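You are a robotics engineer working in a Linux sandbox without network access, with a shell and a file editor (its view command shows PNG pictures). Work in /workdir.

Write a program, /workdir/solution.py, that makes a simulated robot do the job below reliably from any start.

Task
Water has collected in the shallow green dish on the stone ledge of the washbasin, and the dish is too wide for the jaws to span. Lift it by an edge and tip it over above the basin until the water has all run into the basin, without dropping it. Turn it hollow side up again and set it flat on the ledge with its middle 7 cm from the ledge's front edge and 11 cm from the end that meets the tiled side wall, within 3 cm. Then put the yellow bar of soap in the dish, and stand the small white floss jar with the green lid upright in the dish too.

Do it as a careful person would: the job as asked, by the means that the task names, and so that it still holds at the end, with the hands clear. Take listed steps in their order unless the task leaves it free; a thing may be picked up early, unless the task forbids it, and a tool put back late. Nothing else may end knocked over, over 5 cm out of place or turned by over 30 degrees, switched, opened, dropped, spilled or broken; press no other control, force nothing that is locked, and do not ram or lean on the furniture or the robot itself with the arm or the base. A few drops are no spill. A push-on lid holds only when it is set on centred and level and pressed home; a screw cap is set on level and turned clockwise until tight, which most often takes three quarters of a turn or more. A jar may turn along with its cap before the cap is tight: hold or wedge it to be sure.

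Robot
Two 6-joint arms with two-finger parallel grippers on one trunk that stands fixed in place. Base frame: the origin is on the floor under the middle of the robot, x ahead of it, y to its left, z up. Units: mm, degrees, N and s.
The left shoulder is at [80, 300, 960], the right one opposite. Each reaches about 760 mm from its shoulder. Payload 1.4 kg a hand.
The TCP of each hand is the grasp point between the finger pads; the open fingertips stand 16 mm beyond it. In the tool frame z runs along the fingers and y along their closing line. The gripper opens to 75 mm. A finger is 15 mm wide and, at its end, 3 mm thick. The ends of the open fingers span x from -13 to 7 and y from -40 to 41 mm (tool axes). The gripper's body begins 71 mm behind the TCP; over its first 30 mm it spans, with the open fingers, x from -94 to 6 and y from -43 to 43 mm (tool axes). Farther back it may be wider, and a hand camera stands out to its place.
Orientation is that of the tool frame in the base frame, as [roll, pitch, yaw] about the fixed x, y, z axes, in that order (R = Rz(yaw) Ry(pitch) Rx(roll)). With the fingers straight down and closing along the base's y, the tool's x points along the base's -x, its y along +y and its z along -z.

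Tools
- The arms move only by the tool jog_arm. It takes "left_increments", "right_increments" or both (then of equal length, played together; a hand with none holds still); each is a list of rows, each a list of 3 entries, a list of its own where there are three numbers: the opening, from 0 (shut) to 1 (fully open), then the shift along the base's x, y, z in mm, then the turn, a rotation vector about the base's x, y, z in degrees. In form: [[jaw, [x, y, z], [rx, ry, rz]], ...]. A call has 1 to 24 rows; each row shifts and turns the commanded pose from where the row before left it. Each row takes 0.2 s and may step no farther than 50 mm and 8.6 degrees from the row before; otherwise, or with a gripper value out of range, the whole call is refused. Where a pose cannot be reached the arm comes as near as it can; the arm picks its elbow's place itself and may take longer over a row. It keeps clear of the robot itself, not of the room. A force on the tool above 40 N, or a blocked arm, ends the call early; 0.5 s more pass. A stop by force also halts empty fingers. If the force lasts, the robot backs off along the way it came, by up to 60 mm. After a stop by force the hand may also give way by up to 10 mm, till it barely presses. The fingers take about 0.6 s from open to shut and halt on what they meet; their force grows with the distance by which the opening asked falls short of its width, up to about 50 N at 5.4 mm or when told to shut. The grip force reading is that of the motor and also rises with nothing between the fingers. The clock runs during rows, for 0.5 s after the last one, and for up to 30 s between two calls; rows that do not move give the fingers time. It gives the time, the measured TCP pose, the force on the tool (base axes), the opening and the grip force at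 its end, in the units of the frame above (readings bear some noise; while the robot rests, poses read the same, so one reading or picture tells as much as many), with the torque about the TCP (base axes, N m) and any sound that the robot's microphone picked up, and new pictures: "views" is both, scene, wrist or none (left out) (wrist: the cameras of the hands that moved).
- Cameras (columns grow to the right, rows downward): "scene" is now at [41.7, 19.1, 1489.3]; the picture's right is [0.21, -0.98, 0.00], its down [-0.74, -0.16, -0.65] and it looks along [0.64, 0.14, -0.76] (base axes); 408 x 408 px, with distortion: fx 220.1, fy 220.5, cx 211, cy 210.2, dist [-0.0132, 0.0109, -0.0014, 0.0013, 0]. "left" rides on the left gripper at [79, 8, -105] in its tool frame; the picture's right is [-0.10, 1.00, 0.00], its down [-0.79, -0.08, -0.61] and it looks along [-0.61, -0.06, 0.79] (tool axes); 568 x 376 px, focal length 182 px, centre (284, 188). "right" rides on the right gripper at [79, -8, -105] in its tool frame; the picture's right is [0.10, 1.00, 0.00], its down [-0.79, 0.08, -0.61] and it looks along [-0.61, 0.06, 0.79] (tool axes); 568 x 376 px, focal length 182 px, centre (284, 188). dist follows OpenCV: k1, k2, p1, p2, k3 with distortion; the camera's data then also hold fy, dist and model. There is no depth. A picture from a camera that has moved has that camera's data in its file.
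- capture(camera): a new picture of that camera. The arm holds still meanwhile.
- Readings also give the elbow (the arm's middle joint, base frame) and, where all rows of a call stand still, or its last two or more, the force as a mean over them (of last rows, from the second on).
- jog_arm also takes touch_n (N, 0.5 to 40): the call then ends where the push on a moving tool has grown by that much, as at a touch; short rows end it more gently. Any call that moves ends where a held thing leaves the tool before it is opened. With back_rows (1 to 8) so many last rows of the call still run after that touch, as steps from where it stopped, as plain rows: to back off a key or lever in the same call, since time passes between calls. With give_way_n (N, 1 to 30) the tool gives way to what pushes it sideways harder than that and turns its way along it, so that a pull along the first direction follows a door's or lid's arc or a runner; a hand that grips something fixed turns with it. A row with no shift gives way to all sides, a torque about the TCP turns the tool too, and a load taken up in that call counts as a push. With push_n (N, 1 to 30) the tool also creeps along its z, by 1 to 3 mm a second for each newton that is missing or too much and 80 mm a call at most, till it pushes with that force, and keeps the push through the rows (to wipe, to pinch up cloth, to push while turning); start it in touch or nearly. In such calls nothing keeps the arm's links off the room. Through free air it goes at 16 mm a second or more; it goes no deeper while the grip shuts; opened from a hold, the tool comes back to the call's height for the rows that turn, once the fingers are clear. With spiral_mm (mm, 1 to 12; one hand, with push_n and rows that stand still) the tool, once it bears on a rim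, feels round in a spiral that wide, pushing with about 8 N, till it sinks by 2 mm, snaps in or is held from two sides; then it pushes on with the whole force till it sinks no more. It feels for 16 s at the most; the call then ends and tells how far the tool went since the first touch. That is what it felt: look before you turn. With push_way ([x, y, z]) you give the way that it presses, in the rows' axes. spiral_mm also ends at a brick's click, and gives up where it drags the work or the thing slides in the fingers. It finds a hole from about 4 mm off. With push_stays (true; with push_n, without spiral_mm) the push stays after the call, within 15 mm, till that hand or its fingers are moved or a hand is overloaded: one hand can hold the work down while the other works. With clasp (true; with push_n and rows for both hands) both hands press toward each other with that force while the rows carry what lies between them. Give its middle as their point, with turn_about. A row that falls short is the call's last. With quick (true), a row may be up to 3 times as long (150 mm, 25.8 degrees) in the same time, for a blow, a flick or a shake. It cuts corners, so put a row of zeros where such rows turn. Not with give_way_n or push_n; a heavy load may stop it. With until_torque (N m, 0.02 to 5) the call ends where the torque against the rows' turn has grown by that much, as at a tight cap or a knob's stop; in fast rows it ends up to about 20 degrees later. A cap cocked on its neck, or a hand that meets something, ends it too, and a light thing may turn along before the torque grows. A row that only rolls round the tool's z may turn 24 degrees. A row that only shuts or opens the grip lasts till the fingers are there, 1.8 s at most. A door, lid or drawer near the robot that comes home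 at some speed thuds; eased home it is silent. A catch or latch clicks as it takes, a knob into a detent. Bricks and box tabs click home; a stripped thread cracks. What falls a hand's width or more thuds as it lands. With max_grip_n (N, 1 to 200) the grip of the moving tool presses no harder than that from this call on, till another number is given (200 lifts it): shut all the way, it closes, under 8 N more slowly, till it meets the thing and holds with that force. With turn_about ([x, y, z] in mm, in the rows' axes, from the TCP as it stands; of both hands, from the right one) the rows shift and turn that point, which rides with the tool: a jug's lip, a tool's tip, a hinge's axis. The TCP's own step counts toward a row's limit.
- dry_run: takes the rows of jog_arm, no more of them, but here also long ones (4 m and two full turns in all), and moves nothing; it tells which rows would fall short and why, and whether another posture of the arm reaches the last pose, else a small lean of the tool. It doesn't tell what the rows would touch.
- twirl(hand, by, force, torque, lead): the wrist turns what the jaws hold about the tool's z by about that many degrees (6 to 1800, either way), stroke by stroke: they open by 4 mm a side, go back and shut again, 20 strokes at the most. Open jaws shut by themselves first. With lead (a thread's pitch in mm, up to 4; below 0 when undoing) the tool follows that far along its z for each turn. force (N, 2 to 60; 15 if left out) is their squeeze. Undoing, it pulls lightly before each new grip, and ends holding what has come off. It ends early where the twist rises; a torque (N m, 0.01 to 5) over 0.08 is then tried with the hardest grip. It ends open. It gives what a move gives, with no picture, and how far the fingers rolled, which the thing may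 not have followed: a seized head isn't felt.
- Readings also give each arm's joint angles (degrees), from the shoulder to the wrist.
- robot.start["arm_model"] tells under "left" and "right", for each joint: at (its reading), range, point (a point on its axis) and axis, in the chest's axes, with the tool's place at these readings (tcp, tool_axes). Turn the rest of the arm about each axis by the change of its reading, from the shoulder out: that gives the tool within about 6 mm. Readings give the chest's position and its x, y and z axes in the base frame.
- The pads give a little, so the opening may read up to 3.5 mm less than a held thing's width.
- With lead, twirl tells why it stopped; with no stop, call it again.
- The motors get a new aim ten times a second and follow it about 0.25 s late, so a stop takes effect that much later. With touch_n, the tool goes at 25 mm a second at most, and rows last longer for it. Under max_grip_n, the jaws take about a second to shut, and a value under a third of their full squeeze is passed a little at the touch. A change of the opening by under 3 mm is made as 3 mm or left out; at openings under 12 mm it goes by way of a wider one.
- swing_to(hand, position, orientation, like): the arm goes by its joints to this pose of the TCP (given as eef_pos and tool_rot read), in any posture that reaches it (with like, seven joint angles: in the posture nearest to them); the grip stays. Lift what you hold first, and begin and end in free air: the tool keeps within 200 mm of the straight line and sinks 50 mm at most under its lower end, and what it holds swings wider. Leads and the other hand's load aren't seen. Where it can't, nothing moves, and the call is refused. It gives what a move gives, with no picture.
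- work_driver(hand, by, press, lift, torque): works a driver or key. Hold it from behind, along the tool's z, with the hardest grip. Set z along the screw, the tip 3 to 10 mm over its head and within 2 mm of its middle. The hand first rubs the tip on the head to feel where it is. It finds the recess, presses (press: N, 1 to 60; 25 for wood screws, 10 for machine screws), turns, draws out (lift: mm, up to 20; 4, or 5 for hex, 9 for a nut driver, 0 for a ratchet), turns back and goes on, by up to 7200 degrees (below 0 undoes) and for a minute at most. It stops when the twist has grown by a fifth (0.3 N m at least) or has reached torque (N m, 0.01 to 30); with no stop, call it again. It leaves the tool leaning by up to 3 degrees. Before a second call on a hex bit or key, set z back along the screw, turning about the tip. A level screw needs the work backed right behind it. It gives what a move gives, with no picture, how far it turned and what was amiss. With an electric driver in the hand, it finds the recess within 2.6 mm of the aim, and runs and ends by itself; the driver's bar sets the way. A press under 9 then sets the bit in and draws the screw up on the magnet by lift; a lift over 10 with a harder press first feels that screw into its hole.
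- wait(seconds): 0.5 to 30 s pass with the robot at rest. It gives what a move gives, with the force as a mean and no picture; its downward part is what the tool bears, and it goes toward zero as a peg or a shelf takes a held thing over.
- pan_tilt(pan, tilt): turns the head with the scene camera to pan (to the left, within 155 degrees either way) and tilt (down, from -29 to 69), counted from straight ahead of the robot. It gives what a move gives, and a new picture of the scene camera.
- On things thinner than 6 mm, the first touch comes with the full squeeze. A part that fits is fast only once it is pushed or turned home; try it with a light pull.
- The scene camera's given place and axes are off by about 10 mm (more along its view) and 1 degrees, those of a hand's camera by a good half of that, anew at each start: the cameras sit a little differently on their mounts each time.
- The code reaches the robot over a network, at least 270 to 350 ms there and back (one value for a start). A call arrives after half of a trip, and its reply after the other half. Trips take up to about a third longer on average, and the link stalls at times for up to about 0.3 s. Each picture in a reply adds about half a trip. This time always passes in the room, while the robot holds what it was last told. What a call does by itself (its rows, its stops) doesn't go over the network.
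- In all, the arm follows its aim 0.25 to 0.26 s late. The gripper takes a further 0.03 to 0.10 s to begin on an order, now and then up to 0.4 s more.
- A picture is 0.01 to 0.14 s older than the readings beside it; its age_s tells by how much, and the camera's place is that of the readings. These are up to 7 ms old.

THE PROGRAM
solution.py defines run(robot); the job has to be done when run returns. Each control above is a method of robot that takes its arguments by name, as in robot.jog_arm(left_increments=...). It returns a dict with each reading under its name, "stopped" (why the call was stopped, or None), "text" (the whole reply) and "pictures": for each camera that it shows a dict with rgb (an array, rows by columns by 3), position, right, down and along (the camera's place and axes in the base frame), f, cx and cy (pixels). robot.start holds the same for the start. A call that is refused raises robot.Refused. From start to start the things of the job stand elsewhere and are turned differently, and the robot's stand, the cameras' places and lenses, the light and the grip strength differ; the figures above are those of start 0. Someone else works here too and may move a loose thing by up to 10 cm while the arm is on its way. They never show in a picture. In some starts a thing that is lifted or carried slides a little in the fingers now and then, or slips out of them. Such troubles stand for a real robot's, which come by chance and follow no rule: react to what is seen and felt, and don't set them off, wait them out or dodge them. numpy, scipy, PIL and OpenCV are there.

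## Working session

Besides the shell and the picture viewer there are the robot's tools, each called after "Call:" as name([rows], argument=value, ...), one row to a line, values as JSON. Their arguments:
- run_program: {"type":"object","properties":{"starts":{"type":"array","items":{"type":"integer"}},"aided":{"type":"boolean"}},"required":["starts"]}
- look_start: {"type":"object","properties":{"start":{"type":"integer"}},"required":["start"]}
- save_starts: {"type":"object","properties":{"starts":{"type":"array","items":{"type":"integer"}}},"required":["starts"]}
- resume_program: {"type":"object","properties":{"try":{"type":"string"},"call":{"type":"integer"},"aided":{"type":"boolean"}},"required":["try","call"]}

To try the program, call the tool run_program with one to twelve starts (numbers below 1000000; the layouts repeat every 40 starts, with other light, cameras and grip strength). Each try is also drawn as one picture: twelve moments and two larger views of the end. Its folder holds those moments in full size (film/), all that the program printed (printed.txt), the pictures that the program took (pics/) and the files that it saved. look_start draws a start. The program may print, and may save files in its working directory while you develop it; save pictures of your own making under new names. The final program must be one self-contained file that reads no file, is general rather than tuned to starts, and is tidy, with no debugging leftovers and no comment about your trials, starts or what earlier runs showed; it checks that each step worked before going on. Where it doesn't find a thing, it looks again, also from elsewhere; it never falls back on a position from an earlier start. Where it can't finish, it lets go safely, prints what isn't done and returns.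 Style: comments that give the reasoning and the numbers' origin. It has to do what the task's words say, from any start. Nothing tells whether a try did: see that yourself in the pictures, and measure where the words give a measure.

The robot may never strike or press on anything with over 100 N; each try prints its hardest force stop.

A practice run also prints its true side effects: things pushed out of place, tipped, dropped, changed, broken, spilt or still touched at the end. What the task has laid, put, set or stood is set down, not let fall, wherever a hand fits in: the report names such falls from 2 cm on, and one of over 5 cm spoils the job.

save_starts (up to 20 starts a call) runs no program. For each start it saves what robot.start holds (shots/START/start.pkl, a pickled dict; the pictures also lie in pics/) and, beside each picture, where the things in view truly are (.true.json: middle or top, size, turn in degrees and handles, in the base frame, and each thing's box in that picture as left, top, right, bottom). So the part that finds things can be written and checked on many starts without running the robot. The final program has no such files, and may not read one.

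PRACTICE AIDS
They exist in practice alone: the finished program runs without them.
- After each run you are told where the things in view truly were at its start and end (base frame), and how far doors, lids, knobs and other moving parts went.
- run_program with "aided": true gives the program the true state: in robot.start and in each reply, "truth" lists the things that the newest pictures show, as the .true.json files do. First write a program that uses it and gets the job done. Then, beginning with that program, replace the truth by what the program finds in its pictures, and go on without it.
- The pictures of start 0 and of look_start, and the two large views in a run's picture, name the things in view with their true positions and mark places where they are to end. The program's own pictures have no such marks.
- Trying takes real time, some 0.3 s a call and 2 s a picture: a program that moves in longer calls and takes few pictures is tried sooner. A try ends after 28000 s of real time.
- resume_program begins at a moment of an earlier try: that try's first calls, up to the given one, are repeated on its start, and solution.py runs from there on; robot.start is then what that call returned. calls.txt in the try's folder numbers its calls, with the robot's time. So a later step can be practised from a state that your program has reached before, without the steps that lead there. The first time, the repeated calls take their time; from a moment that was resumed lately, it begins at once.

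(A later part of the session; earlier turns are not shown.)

View /workdir/view/a.png

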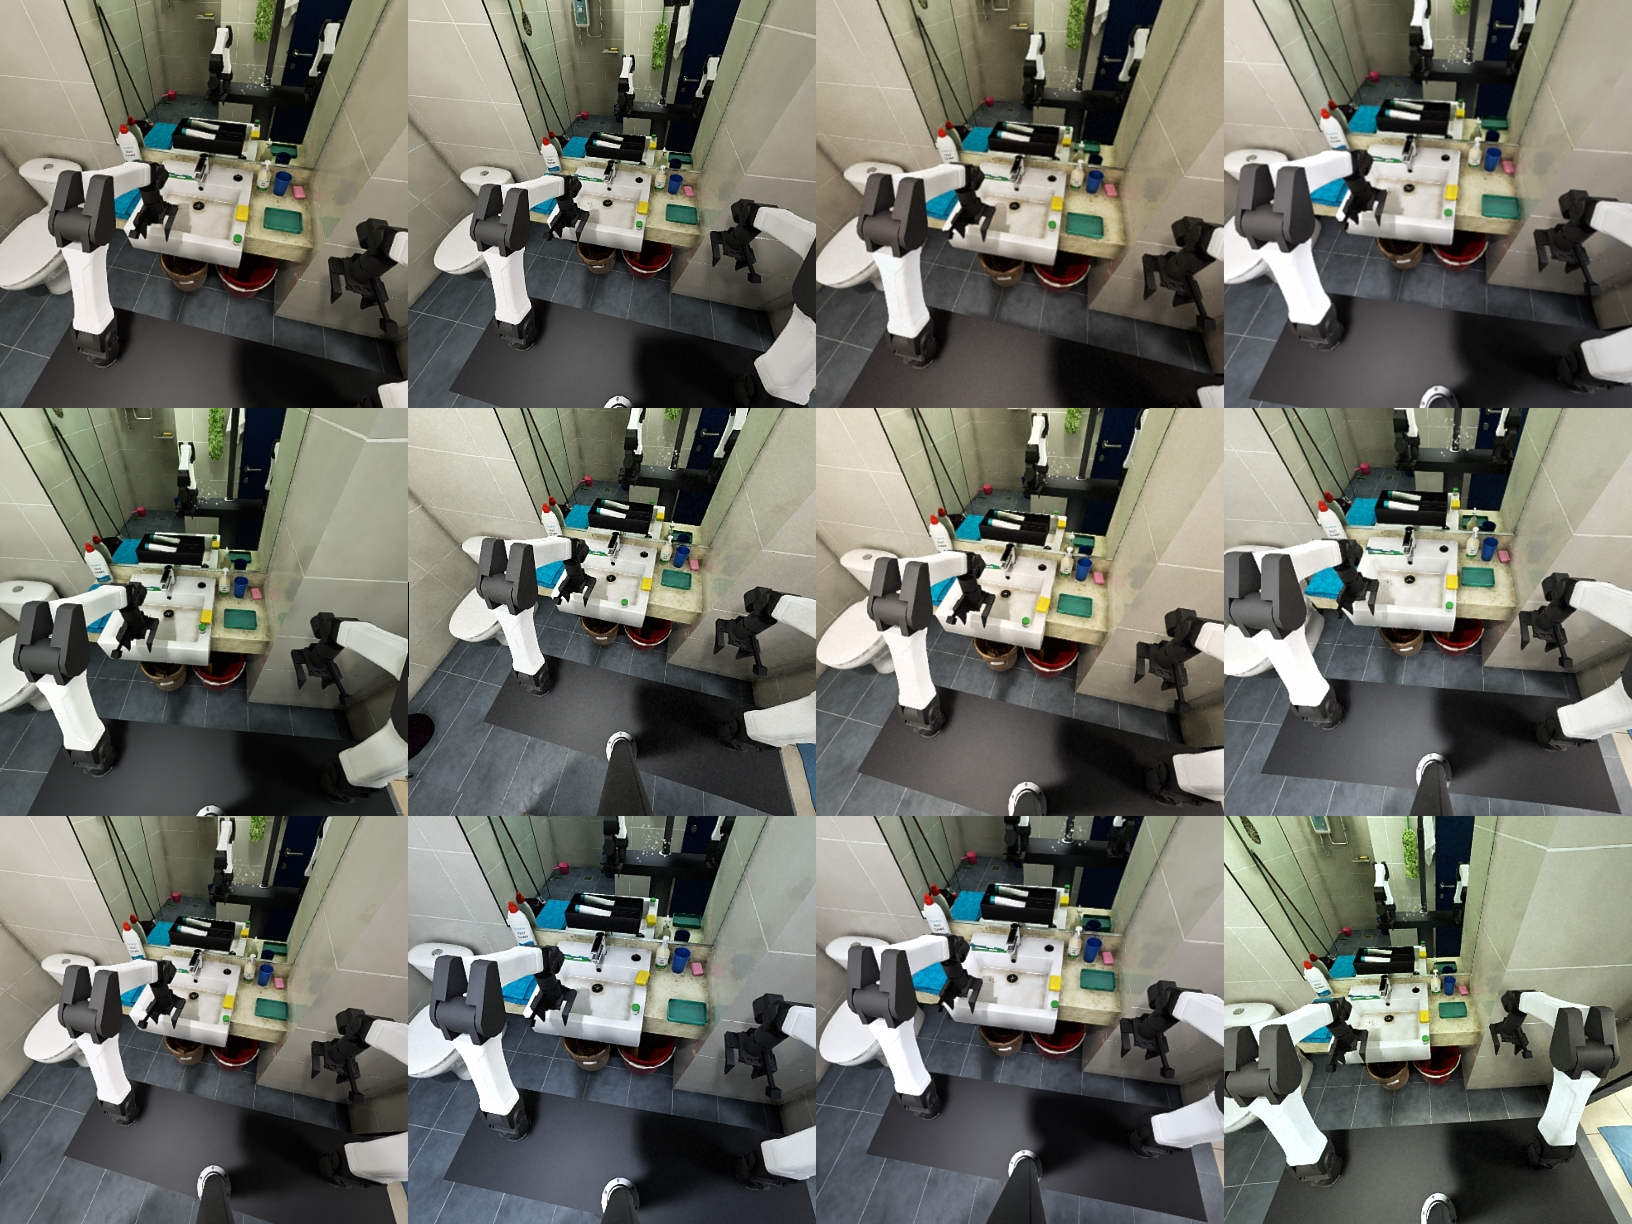

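View /workdir/view/b.png

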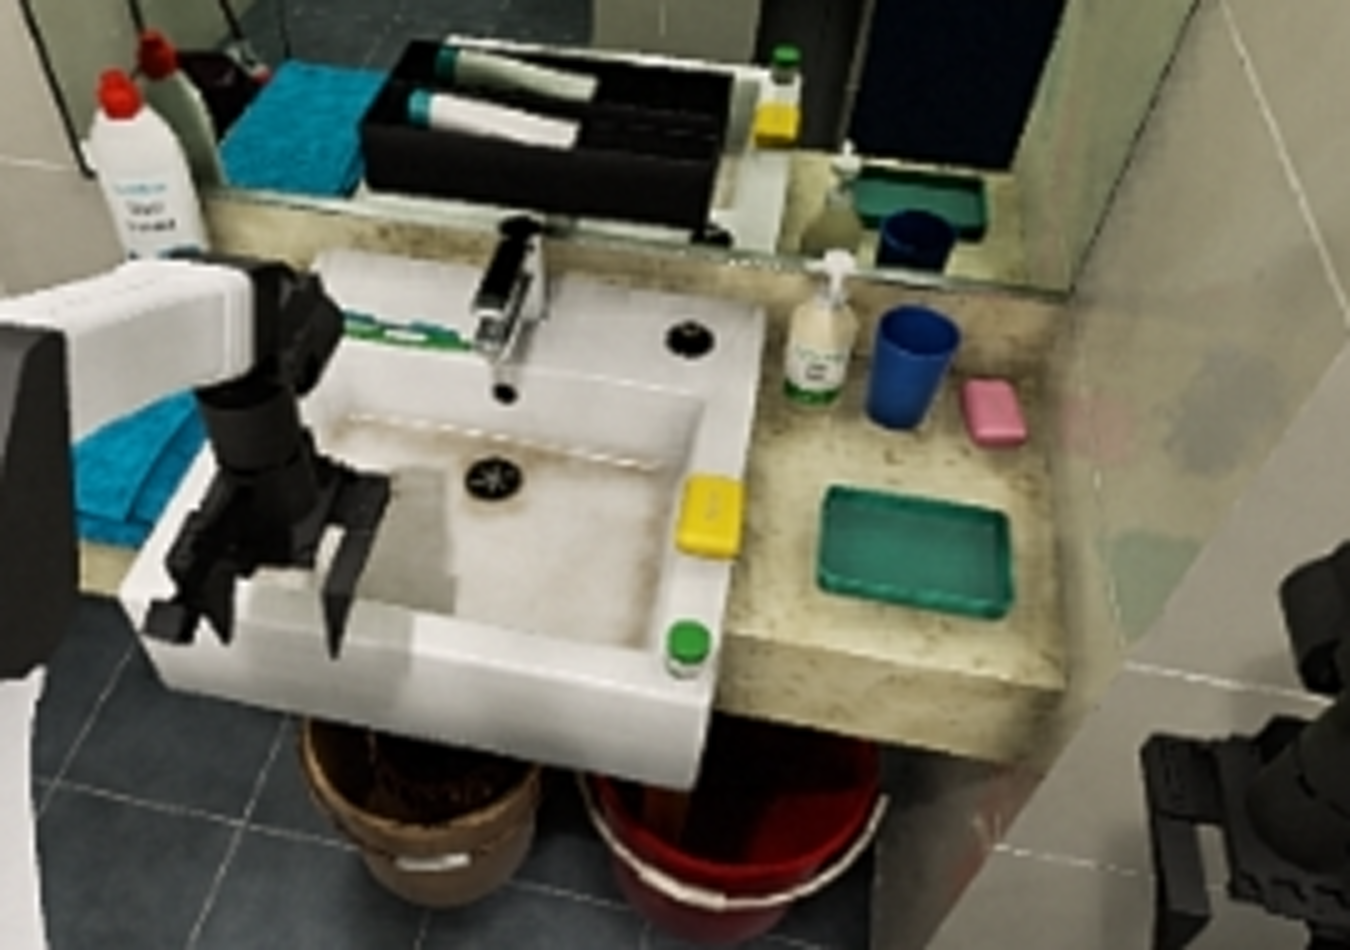

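```bash
cd /workdir; cat > tools/common.py <<'E'
import json,pickle,numpy as np,cv2
from scipy.spatial.transform import Rotation as Rot
def load(s): return pickle.load(open(f'/workdir/shots/{s}/start.pkl','rb'))
def truth(s):
    T={}
    for c in ['scene','left','right']:
        for t in json.load(open(f'/workdir/shots/{s}/pics/000_{c}.true.json'))['things']:
            T.setdefault(t['name'],t)
    return T
def K(p): return np.array([[p['f'],0,p['cx']],[0,p.get('fy',p['f']),p['cy']],[0,0,1.]])
def Rc(p): return np.array([p['right'],p['down'],p['along']],float).T
def ray(p,uv):
    n=cv2.undistortPoints(np.array(uv,float).reshape(-1,1,2),K(p),np.array(p.get('dist',[0]*5),float)).reshape(-1,2)
    return np.c_[n,np.ones(len(n))]@Rc(p).T
def hit(p,uv,v,ax=2):
    d=ray(p,uv); o=np.array(p['position'],float)
    return o+d*((v-o[ax])/d[:,ax])[:,None]
def proj(p,X):
    c=(np.array(X,float).reshape(-1,3)-p['position'])@Rc(p)
    return cv2.projectPoints(c,np.zeros(3),np.zeros(3),K(p),np.array(p.get('dist',[0]*5),float))[0].reshape(-1,2)
E
python3 - <<'E'
import sys; sys.path.insert(0,'tools')
from common import *
d=load(0); p=d['pictures']['scene']
def z(u,v): return (100+(u+.5)/5-.5,110+(v+.5)/5-.5)
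print('pillar foot',hit(p,[(274,316),(408,353)],0))
print('ledge front',hit(p,[z(722,632),z(1062,686),z(1065,350)],748))
print('basin',hit(p,[z(712,690),z(120,595),z(765,310),z(655,650),z(705,400)],800))
print('bottle,cup,pink',hit(p,[z(812,405),z(898,425),z(1000,445)],748))
p=d['pictures']['right']
print(hit(p,[(285,117),(150,103)],0))
cv2.imwrite('view/a.png',np.vstack([cv2.resize(d['pictures'][c]['rgb'][:,:,::-1],None,fx=2,fy=2,interpolation=cv2.INTER_CUBIC) for c in ['right','left']]))
for s in range(0,40,4):
    d=load(s)
    for c in ['scene','right']:
        p=d['pictures'][c]; print(s,c,{k:np.round(v,3).tolist() for k,v in p.items() if k in('f','fy','cx','cy','dist','position')},p['rgb'].shape)
E
```

```text
pillar foot [[  517.47833626  -285.52917212     0.        ]
 [  479.75796691 -1038.01996725     0.        ]]
ledge front [[ 560.54878203   -4.84091502  748.        ]
 [ 565.93533434 -269.61609177  748.        ]
 [ 974.36011716 -304.0345981   748.        ]]
basin [[ 4.72531291e+02 -1.95960622e+00  8.00000000e+02]
 [ 4.59189148e+02  4.55799692e+02  8.00000000e+02]
 [ 9.07844137e+02 -3.50497345e-01  8.00000000e+02]
 [ 4.97662560e+02  4.35579755e+01  8.00000000e+02]
 [ 7.70359026e+02  4.08938912e+01  8.00000000e+02]]
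bottle,cup,pink [[ 840.24007393  -59.05247917  748.        ]
 [ 830.15997635 -140.44154009  748.        ]
 [ 823.53659385 -233.81596531  748.        ]]
[[ 516.8915313  -268.52839952    0.        ]
 [ 514.12791281 -952.96574677    0.        ]]
0 scene {'position': [41.7, 19.1, 1489.3], 'f': 220.1, 'cx': 211.0, 'cy': 210.2, 'fy': 220.5, 'dist': [-0.013, 0.011, -0.001, 0.001, 0.0]} (408, 408, 3)
0 right {'position': [225.5, -308.7, 989.4], 'f': 181.5, 'cx': 284.0, 'cy': 188.0} (376, 568, 3)
4 scene {'position': [41.3, 7.0, 1491.7], 'f': 198.6, 'cx': 211.0, 'cy': 210.2, 'fy': 199.0, 'dist': [-0.013, 0.011, -0.001, 0.001, 0.0]} (408, 408, 3)
4 right {'position': [227.1, -308.4, 989.6], 'f': 181.5, 'cx': 284.0, 'cy': 188.0} (376, 568, 3)
8 scene {'position': [32.3, 18.7, 1482.9], 'f': 179.5, 'cx': 211.0, 'cy': 210.2, 'fy': 179.8, 'dist': [-0.013, 0.011, -0.001, 0.001, 0.0]} (408, 408, 3)
8 right {'position': [226.7, -310.1, 989.7], 'f': 181.5, 'cx': 284.0, 'cy': 188.0} (376, 568, 3)
12 scene {'position': [28.8, 20.8, 1479.9], 'f': 187.7, 'cx': 211.0, 'cy': 210.2, 'fy': 188.1, 'dist': [-0.013, 0.011, -0.001, 0.001, 0.0]} (408, 408, 3)
12 right {'position': [227.5, -309.2, 989.6], 'f': 181.5, 'cx': 284.0, 'cy': 188.0} (376, 568, 3)
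16 scene {'position': [29.3, 15.2, 1479.0], 'f': 214.8, 'cx': 211.0, 'cy': 210.2, 'fy': 215.2, 'dist': [-0.013, 0.011, -0.001, 0.001, 0.0]} (408, 408, 3)
16 right {'position': [226.9, -308.5, 989.0], 'f': 181.5, 'cx': 284.0, 'cy': 188.0} (376, 568, 3)
20 scene {'position': [30.5, 22.0, 1481.9], 'f': 178.6, 'cx': 211.0, 'cy': 210.2, 'fy': 178.9, 'dist': [-0.013, 0.011, -0.001, 0.001, 0.0]} (408, 408, 3)
20 right {'position': [226.2, -309.0, 989.8], 'f': 181.5, 'cx': 284.0, 'cy': 188.0} (376, 568, 3)
24 scene {'position': [27.6, 11.8, 1476.7], 'f': 158.2, 'cx': 211.0, 'cy': 210.2, 'fy': 158.5, 'dist': [-0.013, 0.011, -0.001, 0.001, 0.0]} (408, 408, 3)
24 right {'position': [224.5, -309.8, 990.4], 'f': 181.5, 'cx': 284.0, 'cy': 188.0} (376, 568, 3)
28 scene {'position': [30.8, 2.5, 1479.2], 'f': 213.2, 'cx': 211.0, 'cy': 210.2, 'fy': 213.6, 'dist': [-0.013, 0.011, -0.001, 0.001, 0.0]} (408, 408, 3)
28 right {'position': [225.8, -309.6, 990.4], 'f': 181.5, 'cx': 284.0, 'cy': 188.0} (376, 568, 3)
32 scene {'position': [39.9, 20.2, 1492.6], 'f': 202.7, 'cx': 211.0, 'cy': 210.2, 'fy': 203.2, 'dist': [-0.013, 0.011, -0.001, 0.001, 0.0]} (408, 408, 3)
32 right {'position': [227.0, -307.8, 989.4], 'f': 181.5, 'cx': 284.0, 'cy': 188.0} (376, 568, 3)
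36 scene {'position': [34.6, 18.0, 1485.3], 'f': 184.2, 'cx': 211.0, 'cy': 210.2, 'fy': 184.6, 'dist': [-0.013, 0.011, -0.001, 0.001, 0.0]} (408, 408, 3)
36 right {'position': [227.0, -308.8, 989.1], 'f': 181.5, 'cx': 284.0, 'cy': 188.0} (376, 568, 3)
```

View /workdir/view/a.png

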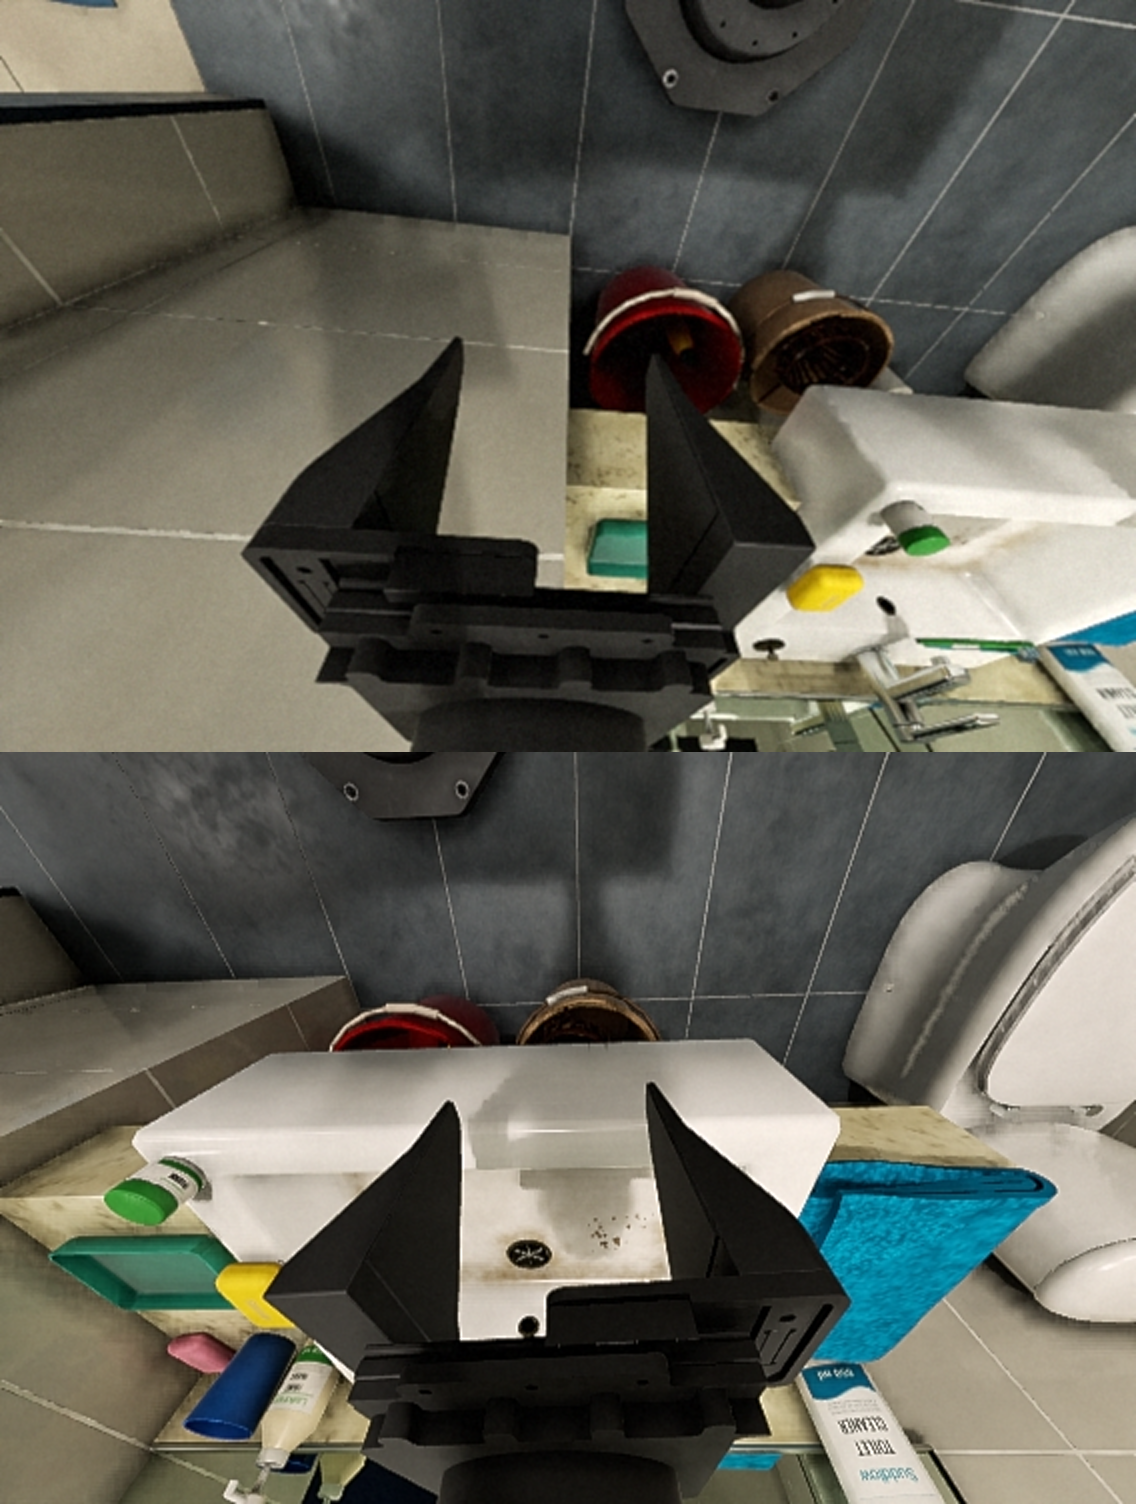

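```bash
cd /workdir; cat > tools/boxfit.py <<'E'
import sys; sys.path.insert(0,'/workdir/tools')
from common import *
from scipy.optimize import least_squares
def corners(t):
    s=np.array(t['size'])/2; c=np.array(t['centre'],float)
    if 'foot_top_z' in t: c[2]=np.mean(t['foot_top_z'])
    P=np.array([[a,b,e] for a in(-1,1) for b in(-1,1) for e in(-1,1)])*s
    return P@Rot.from_euler('z',t['yaw'],degrees=True).as_matrix().T+c
def moved(p,x):
    q=dict(p); R=Rot.from_rotvec(x[:3],degrees=True).as_matrix()
    for k in('right','down','along'): q[k]=R@np.array(p[k])
    q['position']=np.array(p['position'])+x[3:6]; return q
def fit(p,things,W,H,sp=10.):
    def res(x):
        q=moved(p,x); r=[]
        for t in things:
            if 'box' not in t or 'size' not in t or t.get('tilt',0)>1: continue
            uv=proj(q,corners(t)); b=np.r_[uv.min(0),uv.max(0)]; B=np.array(t['box'],float)
            ok=[B[0]>0,B[1]>0,B[2]<W-1,B[3]<H-1]
            if t['name']=='wash basin': continue
            r+=list((b-B+np.array([-.5,-.5,-.5,-.5])*0)[ok])
        return np.r_[r,x[3:]/sp*.5]
    o=least_squares(res,np.zeros(6),loss='soft_l1')
    return o.x,np.sqrt(np.mean(o.fun[:-3]**2)),len(o.fun)-3
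if __name__=='__main__':
  for s in range(0,16):
    d=load(s); out=''
    for c in ['scene','right','left']:
        p=d['pictures'][c]; H,W=p['rgb'].shape[:2]
        x,e,n=fit(p,json.load(open(f'/workdir/shots/{s}/pics/000_{c}.true.json'))['things'],W,H)
        out+=f' {c} {np.round(x,1)} e{e:.1f} n{n}'
    print(s,out)
E
python3 tools/boxfit.py
python3 - <<'E'
import sys; sys.path.insert(0,'tools')
from common import *
ims=[]
for s in range(9):
    d=load(s); p=d['pictures']['right']; im=p['rgb'][:,:,::-1].copy()
    for t in json.load(open(f'/workdir/shots/{s}/pics/000_right.true.json'))['things']:
        if 'box' in t and 'size' in t and 'basin' not in t['name']: cv2.rectangle(im,tuple(t['box'][:2]),tuple(t['box'][2:]),(255,0,255),1)
    ims.append(im)
cv2.imwrite('view/a.png',np.vstack([np.hstack(ims[i*3:i*3+3]) for i in range(3)]))
E
```

```text
0  scene [  2.3   0.2   0.7 -29.3 -26.   46.5] e2.8 n20 right [ -0.8   0.3   0.3 -11.9  -1.5   7.7] e9.9 n20 left [ -0.6   7.2   4.6 -20.4  56.5  47.3] e4.4 n12
1  scene [  1.9  -2.3  -2.  -16.9  -4.    6.4] e1.1 n12 right [  2.4  -3.9   2.1 -10.9 -16.1 -27.9] e11.8 n12 left [ -0.    5.3  -0.2 -37.1  44.9  36.5] e0.5 n8
2  scene [  3.1   1.    0.8  -6.4 -38.5  12. ] e2.3 n20 right [  1.5   1.5  -1.8 -12.7  -7.9  10.4] e14.8 n20 left [ -1.6   8.8   7.9 -75.4  41.5  82.9] e2.0 n8
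3  scene [  2.2  -0.1   0.9   3.6 -24.1  21. ] e1.7 n20 right [ -1.4   0.7   3.4 -30.  -25.9  27.6] e5.8 n20 left [  1.1  -1.    2.4 -46.   60.5  43.8] e4.4 n11
4  scene [  1.    0.2   0.2 -17.1 -13.8  20.6] e4.2 n16 right [ -0.6   0.7   3.6 -19.6 -16.5  18.1] e14.4 n16 left [  0.3   8.9  11.3 -88.1  13.8 108.9] e1.1 n8
5  scene [  2.6   0.9   0.9 -18.1 -34.3  18.7] e2.8 n20 right [  2.    1.9  -0.5 -14.6 -36.9  30.2] e2.4 n16 left [  1.5   4.   -0.8 -10.2  27.5  43.4] e2.5 n12
6  scene [  2.2   0.7   0.2 -18.1 -25.4  12. ] e4.3 n16 right [ -0.2  -2.9  -3.4 -22.4 -26.3  14.4] e3.1 n12 left [ -1.8   8.3   4.3 -40.1  40.9  84.5] e3.3 n12
7  scene [ 0.1  0.  -0.7  2.9 -0.4  8.5] e1.0 n20 right [-0.1  0.9 -1.5 -0.8  0.1 -1.6] e8.8 n16 left [ -1.5   0.7   2.4 -17.2  34.5  21.1] e3.7 n12
8  scene [  2.3   1.    0.3 -10.2 -28.1  15.7] e3.6 n16 right [ -3.5  -0.3  -0.7 -31.3 -32.6  20.8] e14.2 n16 left [ -4.9   6.1  -0.3 -16.1  28.8  15.1] e4.4 n8
9  scene [  2.3   0.6   0.1 -22.  -38.   25.4] e2.8 n20 right [  0.1  -1.1  -2.  -17.7  -3.2   9.1] e9.7 n20 left [  0.2   5.4   2.9 -32.2  19.5  48.2] e0.5 n8
10  scene [  0.5  -0.4   0.  -12.2  -7.5  22.1] e0.8 n20 right [ 1.1 -0.3  2.4 -8.3 -4.2  6.3] e1.3 n12 left [ -0.6   3.   -2.3 -11.3  33.1  19.4] e3.3 n12
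11  scene [ 0.3  0.4 -0.7 -8.   4.8 19.8] e0.7 n12 right [  1.8   0.7  -1.    0.2 -16.9  -2.4] e17.6 n12 left [ -2.    2.3   3.7 -38.5  89.1  52.4] e1.8 n8
12  scene [  2.3   1.1   2.  -20.3 -48.1  30.3] e2.7 n20 right [  1.3   2.6   1.4 -18.6 -18.3  14.5] e4.7 n20 left [  1.5   6.8   0.4 -23.2  51.8  40. ] e4.0 n12
13  scene [  2.2  -0.8  -0.   -9.7 -30.5  31.6] e1.6 n20 right [ -2.    2.4  -3.7   7.9  11.2 -12.1] e9.7 n17 left [ -2.2   6.2   1.8 -13.4  44.9  41.6] e5.5 n12
14  scene [ 0.3  0.3 -0.1 -7.8 -9.5 13.9] e3.5 n16 right [ -0.1   2.6   0.2 -14.2 -16.1  10.3] e15.5 n16 left [ -3.3  10.    3.3 -12.6  35.3  49.9] e2.7 n8
15  scene [  1.1  -0.1  -0.9 -15.7  -6.2  36.2] e3.9 n16 right [ -1.2   5.8   0.5 -27.2 -39.2  31.9] e11.6 n16 left [ -4.1   7.8   2.9 -13.6  57.9  44.6] e13.0 n8
```

View /workdir/view/a.png

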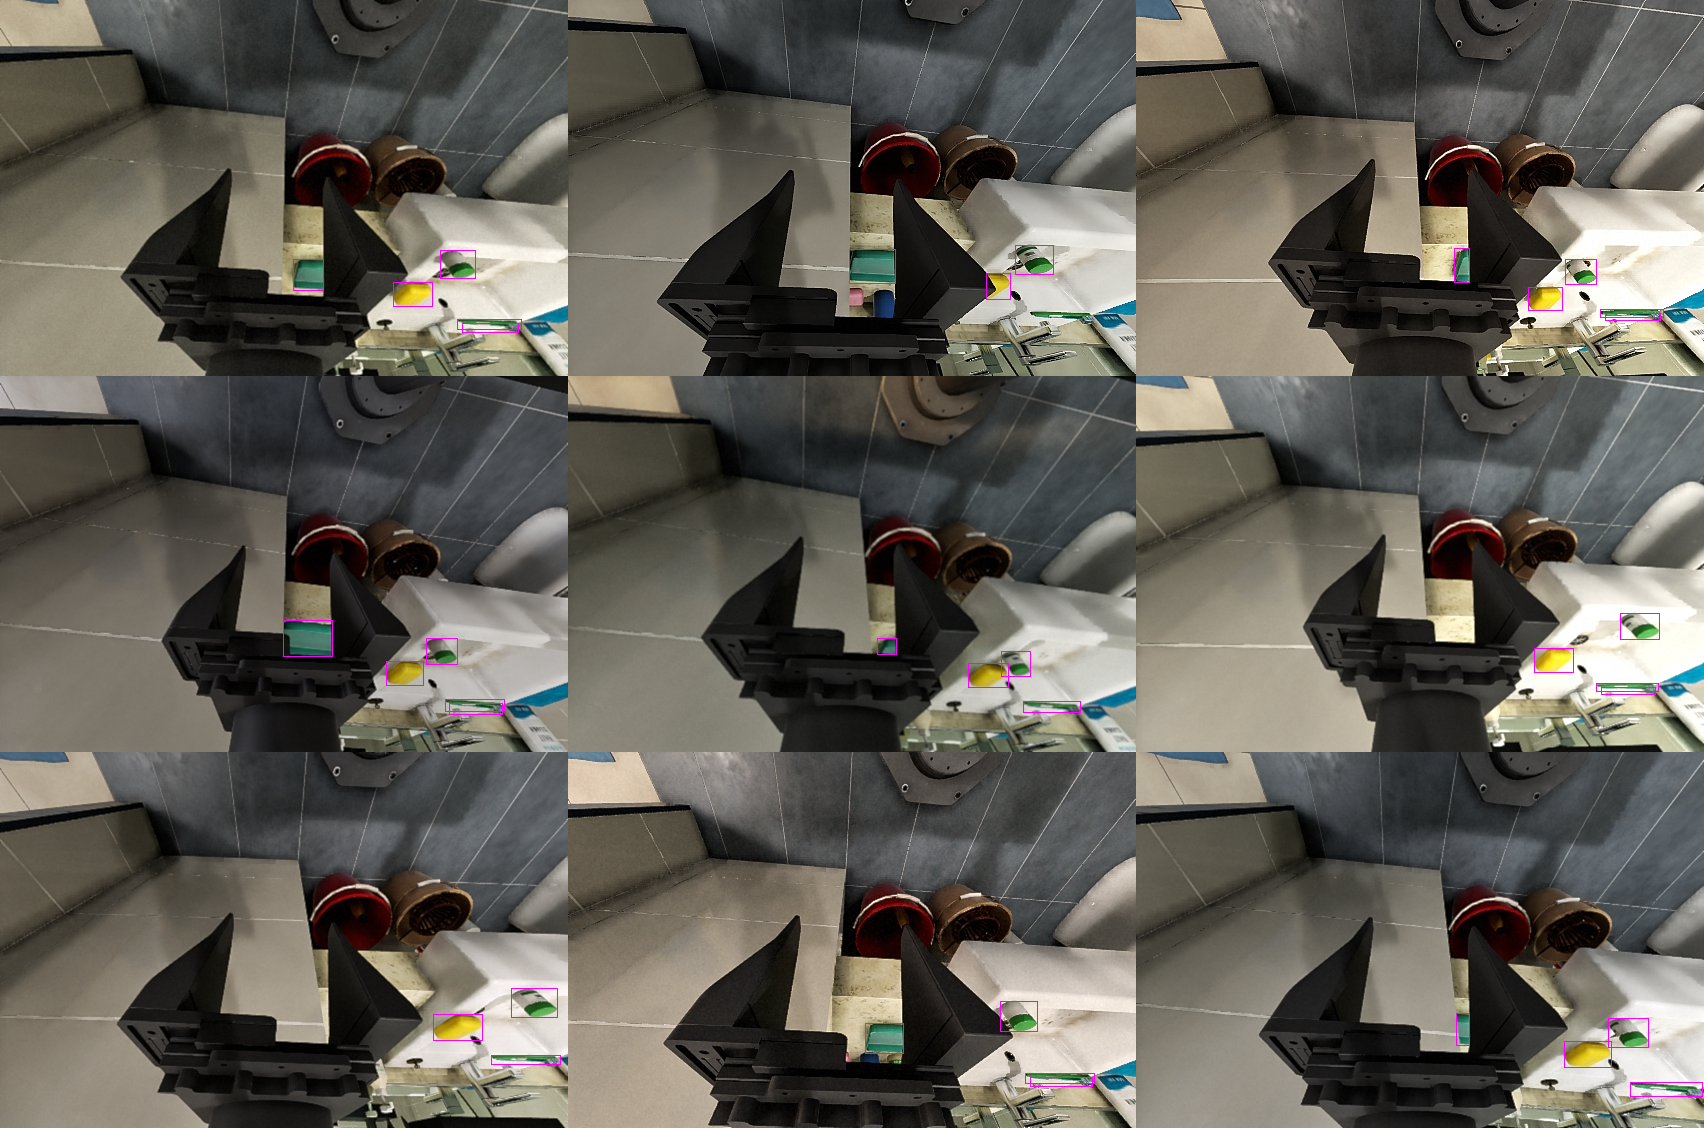

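```bash
mkdir -p /workdir/dev; cd /workdir; cat > dev/x0.py <<'E'
import numpy as np, pickle, cv2
from scipy.spatial.transform import Rotation as Rot
np.set_printoptions(precision=1,suppress=True,linewidth=160)
def tool(tilt,yaw=0,roll=0):
    return (Rot.from_euler('z',yaw,degrees=True)*Rot.from_euler('x',roll,degrees=True)*Rot.from_euler('y',180-tilt,degrees=True)).as_matrix()
class A:
    def __init__(s,robot):
        s.r=robot; s.last=robot.start; s.log=[('start',None,robot.start)]
        s.cmd={h:s.pose(h) for h in('left','right')}; s.jaw={'left':1.,'right':1.}
    def pose(s,h): return np.array(s.last[h+'_eef_pos']),Rot.from_euler('xyz',s.last[h+'_tool_rot'],degrees=True).as_matrix()
    def call(s,n,**k):
        r=getattr(s.r,n)(**k); s.log.append((n,k,r))
        if 'right_eef_pos' in r: s.last=r
        return r
    def go(s,h,p,R,jaw=None,step=30,views='wrist',**k):
        p0,R0=s.cmd[h]; p=np.array(p,float)
        if jaw is not None: s.jaw[h]=jaw
        rv=Rot.from_matrix(R@R0.T).as_rotvec(degrees=True)
        n=int(max(1,np.ceil(max(np.linalg.norm(p-p0)/step,np.linalg.norm(rv)/6))))
        rows=[[s.jaw[h],list((p-p0)/n),list(rv/n)]]*n+[[s.jaw[h],[0,0,0],[0,0,0]]]*3
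        while rows:
            r=s.call('jog_arm',**{h+'_increments':rows[:24]},views=views if len(rows)<=24 else 'none',**k); rows=rows[24:]
        s.cmd[h]=(p,R); pm,Rm=s.pose(h)
        print(len(s.log)-1,h,'t',r['time_s'],'cmd',p,'err',pm-p,Rot.from_matrix(Rm@R.T).as_rotvec(degrees=True),'F',r[h+'_contact_force'],'q',r[h+'_joint angles'],r[h+'_gripper_width'],r['stopped'])
        return r
    def save(s): pickle.dump(s.log,open('log.pkl','wb'))
E
cat dev/x0.py > solution.py; cat >> solution.py <<'E'
def run(robot):
    a=A(robot)
    try:
        print(robot.start.get('truth'))
        r=a.call('pan_tilt',pan=-5,tilt=45); print(r['text'])
        a.go('right',[380,-200,900],tool(10,10))
        r=a.go('right',[560,-150,900],tool(20,5),views='both'); print(r['text'])
        a.go('right',[620,-130,860],tool(40,0))
        a.go('right',[650,-100,830],tool(50,0))
        a.go('right',[650,-100,830],tool(50,0),jaw=0.5)
        a.go('right',[650,-100,830],tool(50,0),jaw=0.)
        a.go('right',[600,-170,810],tool(50,0),jaw=1.)
        a.go('right',[540,-150,790],tool(50,0))
        a.go('right',[500,-150,770],tool(55,0))
        a.go('right',[520,-150,900],tool(50,10))
        a.go('right',[600,0,900],tool(50,25),views='both')
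        a.go('right',[560,120,900],tool(60,45),views='both')
        a.go('right',[350,0,1000],tool(60,20))
        a.go('right',[400,-30,1000],tool(90,0))
        a.go('left',[330,130,1000],tool(60,-80),views='both')
        a.go('left',[300,100,1050],tool(55,-90),views='both')
        a.go('left',[300,100,1050],tool(35,-90),views='both')
        a.go('right',[400,-30,1000],tool(90,0,-80),views='none')
        r=a.call('capture',camera='left'); print(r.keys(),r['text'])
        r=a.call('dry_run',right_increments=[[1,[400,0,0],[0,0,0]]]); print(r)
    finally: a.save()
E
```

```text
(no output)
```

Call:
run_program(starts=[0], aided=true)

```text
start 0: the program ran to its end; ended at 54 s after 21 calls; force stops 0; side effects: none; picture: runs/004_start0/film.png
truly, at the start (base frame, mm): laundry tablet dish middle [673.0, -151.0, 760.0], turned 90.0 degrees; wash basin middle [713.0, 243.0, 615.0], turned 0.0 degrees; vanity ledge top [750.0, -140.0, 748.0], turned 0.0 degrees; laundry soap bar middle [630.0, 25.0, 813.0], turned 0.0 degrees; floss jar middle [490.0, 26.0, 818.0], turned -160.0 degrees; toothbrush middle [802.0, 365.0, 809.0], turned 92.0 degrees; basin tap lever middle [826.0, 243.0, 898.0], turned to -0.0 degrees (shut 0.0, open 28.0); toothbrush middle [822.0, 385.0, 809.0], turned 86.0 degrees; teal hand towel middle [698.0, 603.0, 766.0], its own corners [[543.0, 515.0, 747.0], [558.0, 515.0, 762.0], [561.0, 489.0, 754.0], [543.0, 521.0, 781.0]], 28% lying open
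truly, at the end (base frame, mm): laundry tablet dish middle [673.0, -151.0, 760.0], turned 90.0 degrees; wash basin middle [713.0, 243.0, 615.0], turned 0.0 degrees; vanity ledge top [750.0, -140.0, 748.0], turned 0.0 degrees; laundry soap bar middle [630.0, 25.0, 813.0], turned 0.0 degrees; floss jar middle [490.0, 26.0, 818.0], turned -160.0 degrees
truly, parts that move: basin tap lever turns from 0 (shut) to 28 (open) degrees: -0 at the start, -0 to -0 on the way, -0 at the end; hand wash pump slides from 0 (shut) to 13 (open) mm: -0 at the start, -0 to -0 on the way, -0 at the end
24.4, 38.4, 0.0, 126.9, -37.4, 109.6, 14.3] 74.9 None
11 right t 25.4 cmd [ 520. -150.  900.] err [-3.4  0.7 -7.3] [-0.   0.8 -0.1] F [1.1, 1.8, -1.5] q [20.3, 19.9, 0.0, 113.5, -2.2, 97.9, 7.0] 74.9 None
12 right t 28.3 cmd [600.   0. 900.] err [-0.6 -1.   5. ] [ 0.3 -0.4 -0.4] F [-6.4, -3.5, 0.1] q [29.8, 46.7, 0.0, 68.3, 14.5, 94.0, 3.4] 74.9 None
13 right t 31.1 cmd [560. 120. 900.] err [-0.4 -2.1  1.5] [-0.1  0.2 -0.6] F [-5.1, -4.2, 1.2] q [38.9, 50.4, 0.0, 69.0, 0.9, 85.2, -2.8] 74.9 None
14 right t 34.8 cmd [ 350.    0. 1000.] err [2.7 1.3 0.5] [0.4 0.  0.4] F [1.7, 1.8, 0.9] q [55.4, -2.6, 0.0, 120.0, 7.6, 119.6, 19.5] 74.9 None
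15 right t 37.7 cmd [ 400.  -30. 1000.] err [0.7 1.4 3.8] [ 0.4 -0.1  0.3] F [-1.0, -0.8, 2.7] q [57.2, 9.6, 0.0, 137.5, -57.2, 146.9, 0.3] 74.9 None
16 left t 43.0 cmd [ 330.  130. 1000.] err [ 1.6  2.2 -1.6] [0.6 0.8 0.6] F [1.9, 0.7, 0.8] q [11.1, -11.5, 0.0, 123.1, 37.0, 36.7, -51.9] 75.0 None
17 left t 45.5 cmd [ 300.  100. 1050.] err [-0.8 -0.4  1.3] [-0.4 -0.1  0.1] F [-2.6, 1.0, -1.7] q [20.3, -10.7, 0.0, 107.9, 56.0, 39.5, -56.9] 75.0 None
18 left t 48.3 cmd [ 300.  100. 1050.] err [-1.4  0.4  0.1] [-0.2  0.  -0.3] F [-1.4, 1.9, -2.0] q [30.3, -2.9, 0.0, 93.4, 70.0, 60.1, -54.7] 75.0 None
19 right t 52.9 cmd [ 400.  -30. 1000.] err [-0.2 -2.2 -0.1] [-0.   0.2  0.1] F [-0.7, -3.6, 0.8] q [60.8, 22.6, 0.0, 131.7, -63.8, 150.7, -79.6] 74.9 None
dict_keys(['stopped', 'text', 'taken', 'truth', 'pictures']) taken
{'stopped': None, 'text': 'right hand would fall short: row 1 (row 1: the arm is stretched; short by 53.0 mm and 0.0 degrees; no clear posture reaches the last pose from here)', 'right hand would fall short': 'row 1 (row 1: the arm is stretched; short by 53.0 mm and 0.0 degrees; no clear posture reaches the last pose from here)', 'truth': [{'name': 'laundry tablet dish', 'centre': [673.0, -151.0, 760.0], 'size': [160.0, 110.0, 25.0], 'yaw': 90.0, 'tilt': 0, 'foot_top_z': [748.0, 773.0]}, {'name': 'wash basin', 'centre': [713.0, 243.0, 615.0], 'size': [507.0, 482.0, 370.0], 'yaw': 0.0, 'tilt': 0, 'foot_top_z': [430.0, 800.0]}, {'name': 'vanity ledge', 'top': [750.0, -140.0, 748.0], 'size': [320.0, 240.0], 'yaw': 0.0}, {'name': 'laundry soap bar', 'centre': [630.0, 25.0, 813.0], 'size': [80.0, 52.0, 26.0], 'yaw': 0.0, 'tilt': 0, 'foot_top_z': [800.0, 826.0]}, {'name': 'floss jar', 'centre': [490.0, 26.0, 818.0], 'size': [33.0, 33.0, 36.0], 'yaw': -160.0, 'tilt':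 0, 'foot_top_z': [800.0, 836.0]}], 'pictures': {}}
```

```bash
cd /workdir; ls runs/004_start0 runs/004_start0/pics | head -70 | tr '\n' ' '; grep -E '^[0-9]+ (right|left)' runs/004_start0/printed.txt | head -10; cat > tools/mont.py <<'E'
import sys,pickle,cv2,numpy as np
# mont.py run cam cols scale idx...
def mont(ims,cols,out='/workdir/view/a.png'):
    H=max(i.shape[0] for i in ims); W=max(i.shape[1] for i in ims)
    ims=[cv2.copyMakeBorder(i,0,H-i.shape[0],0,W-i.shape[1],0) for i in ims]
    while len(ims)%cols: ims.append(np.zeros_like(ims[0]))
    cv2.imwrite(out,np.vstack([np.hstack(ims[i:i+cols]) for i in range(0,len(ims),cols)]))
if __name__=='__main__':
    import glob
    log=pickle.load(open(glob.glob(f'/workdir/runs/{sys.argv[1]}*/log.pkl')[0],'rb')); cam=sys.argv[2]; cols=int(sys.argv[3]); sc=float(sys.argv[4])
    idx=[int(i) for i in sys.argv[5:]] or range(len(log)); ims=[]
    for i in idx:
        p=log[i][2].get('pictures',{}).get(cam)
        if p is None: continue
        im=p['rgb'][:,:,::-1]
        if cam!='scene': im=im[::-1,::-1]
        im=cv2.resize(np.ascontiguousarray(im),None,fx=sc,fy=sc,interpolation=cv2.INTER_CUBIC if sc>1 else cv2.INTER_AREA)
        cv2.putText(im,str(i),(4,18),0,.6,(0,0,255),2); ims.append(im)
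    mont(ims,cols)
E
python3 tools/mont.py 004 right 3 1 2 3 4 5 7 8 9 10 11 12 13 14
```

```text
runs/004_start0: calls.txt film film.png log.pkl pics printed.txt solution.py  runs/004_start0/pics: 000_left.json 000_left.png 000_right.json 000_right.png 000_scene.json 000_scene.png 001_scene.json 001_scene.png 002_right.json 002_right.png 003_right.json 003_right.png 003_scene.json 003_scene.png 004_right.json 004_right.png 005_right.json 005_right.png 006_right.json 006_right.png 008_right.json 008_right.png 009_right.json 009_right.png 010_right.json 010_right.png 012_right.json 012_right.png 013_right.json 013_right.png 014_right.json 014_right.png 014_scene.json 014_scene.png 015_right.json 015_right.png 015_scene.json 015_scene.png 016_right.json 016_right.png 017_right.json 017_right.png 019_left.json 019_left.png 019_scene.json 019_scene.png 020_left.json 020_left.png 020_scene.json 020_scene.png 021_left.json 021_left.png 021_scene.json 021_scene.png 023_left.json 023_left.png 2 right t 4.1 cmd [ 380. -200.  900.] err [-1.4  0.8  1.6] [0.3 0.2 0.1] F [-2.0, -1.2, 0.4] q [17.1, 16.1, 0.0, 103.2, 51.0, 90.9, 6.9] 75.0 None
3 right t 7.2 cmd [ 560. -150.  900.] err [0.3 0.6 3.2] [ 0.3 -0.4  0.5] F [-3.1, -0.7, -0.7] q [17.0, 52.5, 0.0, 45.9, 61.6, 93.7, 10.9] 75.0 None
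4 right t 9.8 cmd [ 620. -130.  860.] err [-0.1 -0.9 -2.9] [-0.1  0.6  0.1] F [4.2, 1.1, 0.8] q [19.1, 51.0, 0.0, 65.1, 26.1, 102.0, 14.8] 75.0 None
5 right t 11.9 cmd [ 650. -100.  830.] err [ 2.  -1.2  8.5] [ 0.6 -0.5  0.1] F [-1.4, -2.0, 2.2] q [21.9, 55.0, 0.0, 68.2, 8.2, 106.2, 14.7] 75.0 None
6 right t 14.0 cmd [ 650. -100.  830.] err [ 2.  -1.2  8.3] [ 0.6 -0.5  0.1] F [-1.0, -1.2, 1.2] q [21.9, 55.0, 0.0, 68.2, 8.2, 106.2, 14.7] 38.1 None
7 right t 16.1 cmd [ 650. -100.  830.] err [ 1.9 -1.1  8.1] [ 0.6 -0.5  0.1] F [-1.1, -0.5, 1.7] q [21.9, 55.1, 0.0, 68.3, 8.2, 106.2, 14.7] 0.0 None
8 right t 18.4 cmd [ 600. -170.  810.] err [-2.4  0.2 -6.1] [-0.3  0.6 -0.3] F [4.7, 1.5, -1.2] q [16.6, 44.3, 0.0, 97.1, -9.5, 102.9, 10.9] 74.9 None
9 right t 20.6 cmd [ 540. -150.  790.] err [-1.9 -1.9 -7.4] [-0.5  1.   0.5] F [3.6, 1.0, -1.4] q [21.3, 39.4, 0.0, 112.8, -19.2, 105.9, 13.7] 74.9 None
10 right t 22.8 cmd [ 500. -150.  770.] err [ 0.2 -0.5 -3. ] [-0.3  0.4  0.3] F [1.5, 0.7, -1.3] q [24.4, 38.4, 0.0, 126.9, -37.4, 109.6, 14.3] 74.9 None
11 right t 25.4 cmd [ 520. -150.  900.] err [-3.4  0.7 -7.3] [-0.   0.8 -0.1] F [1.1, 1.8, -1.5] q [20.3, 19.9, 0.0, 113.5, -2.2, 97.9, 7.0] 74.9 None
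```

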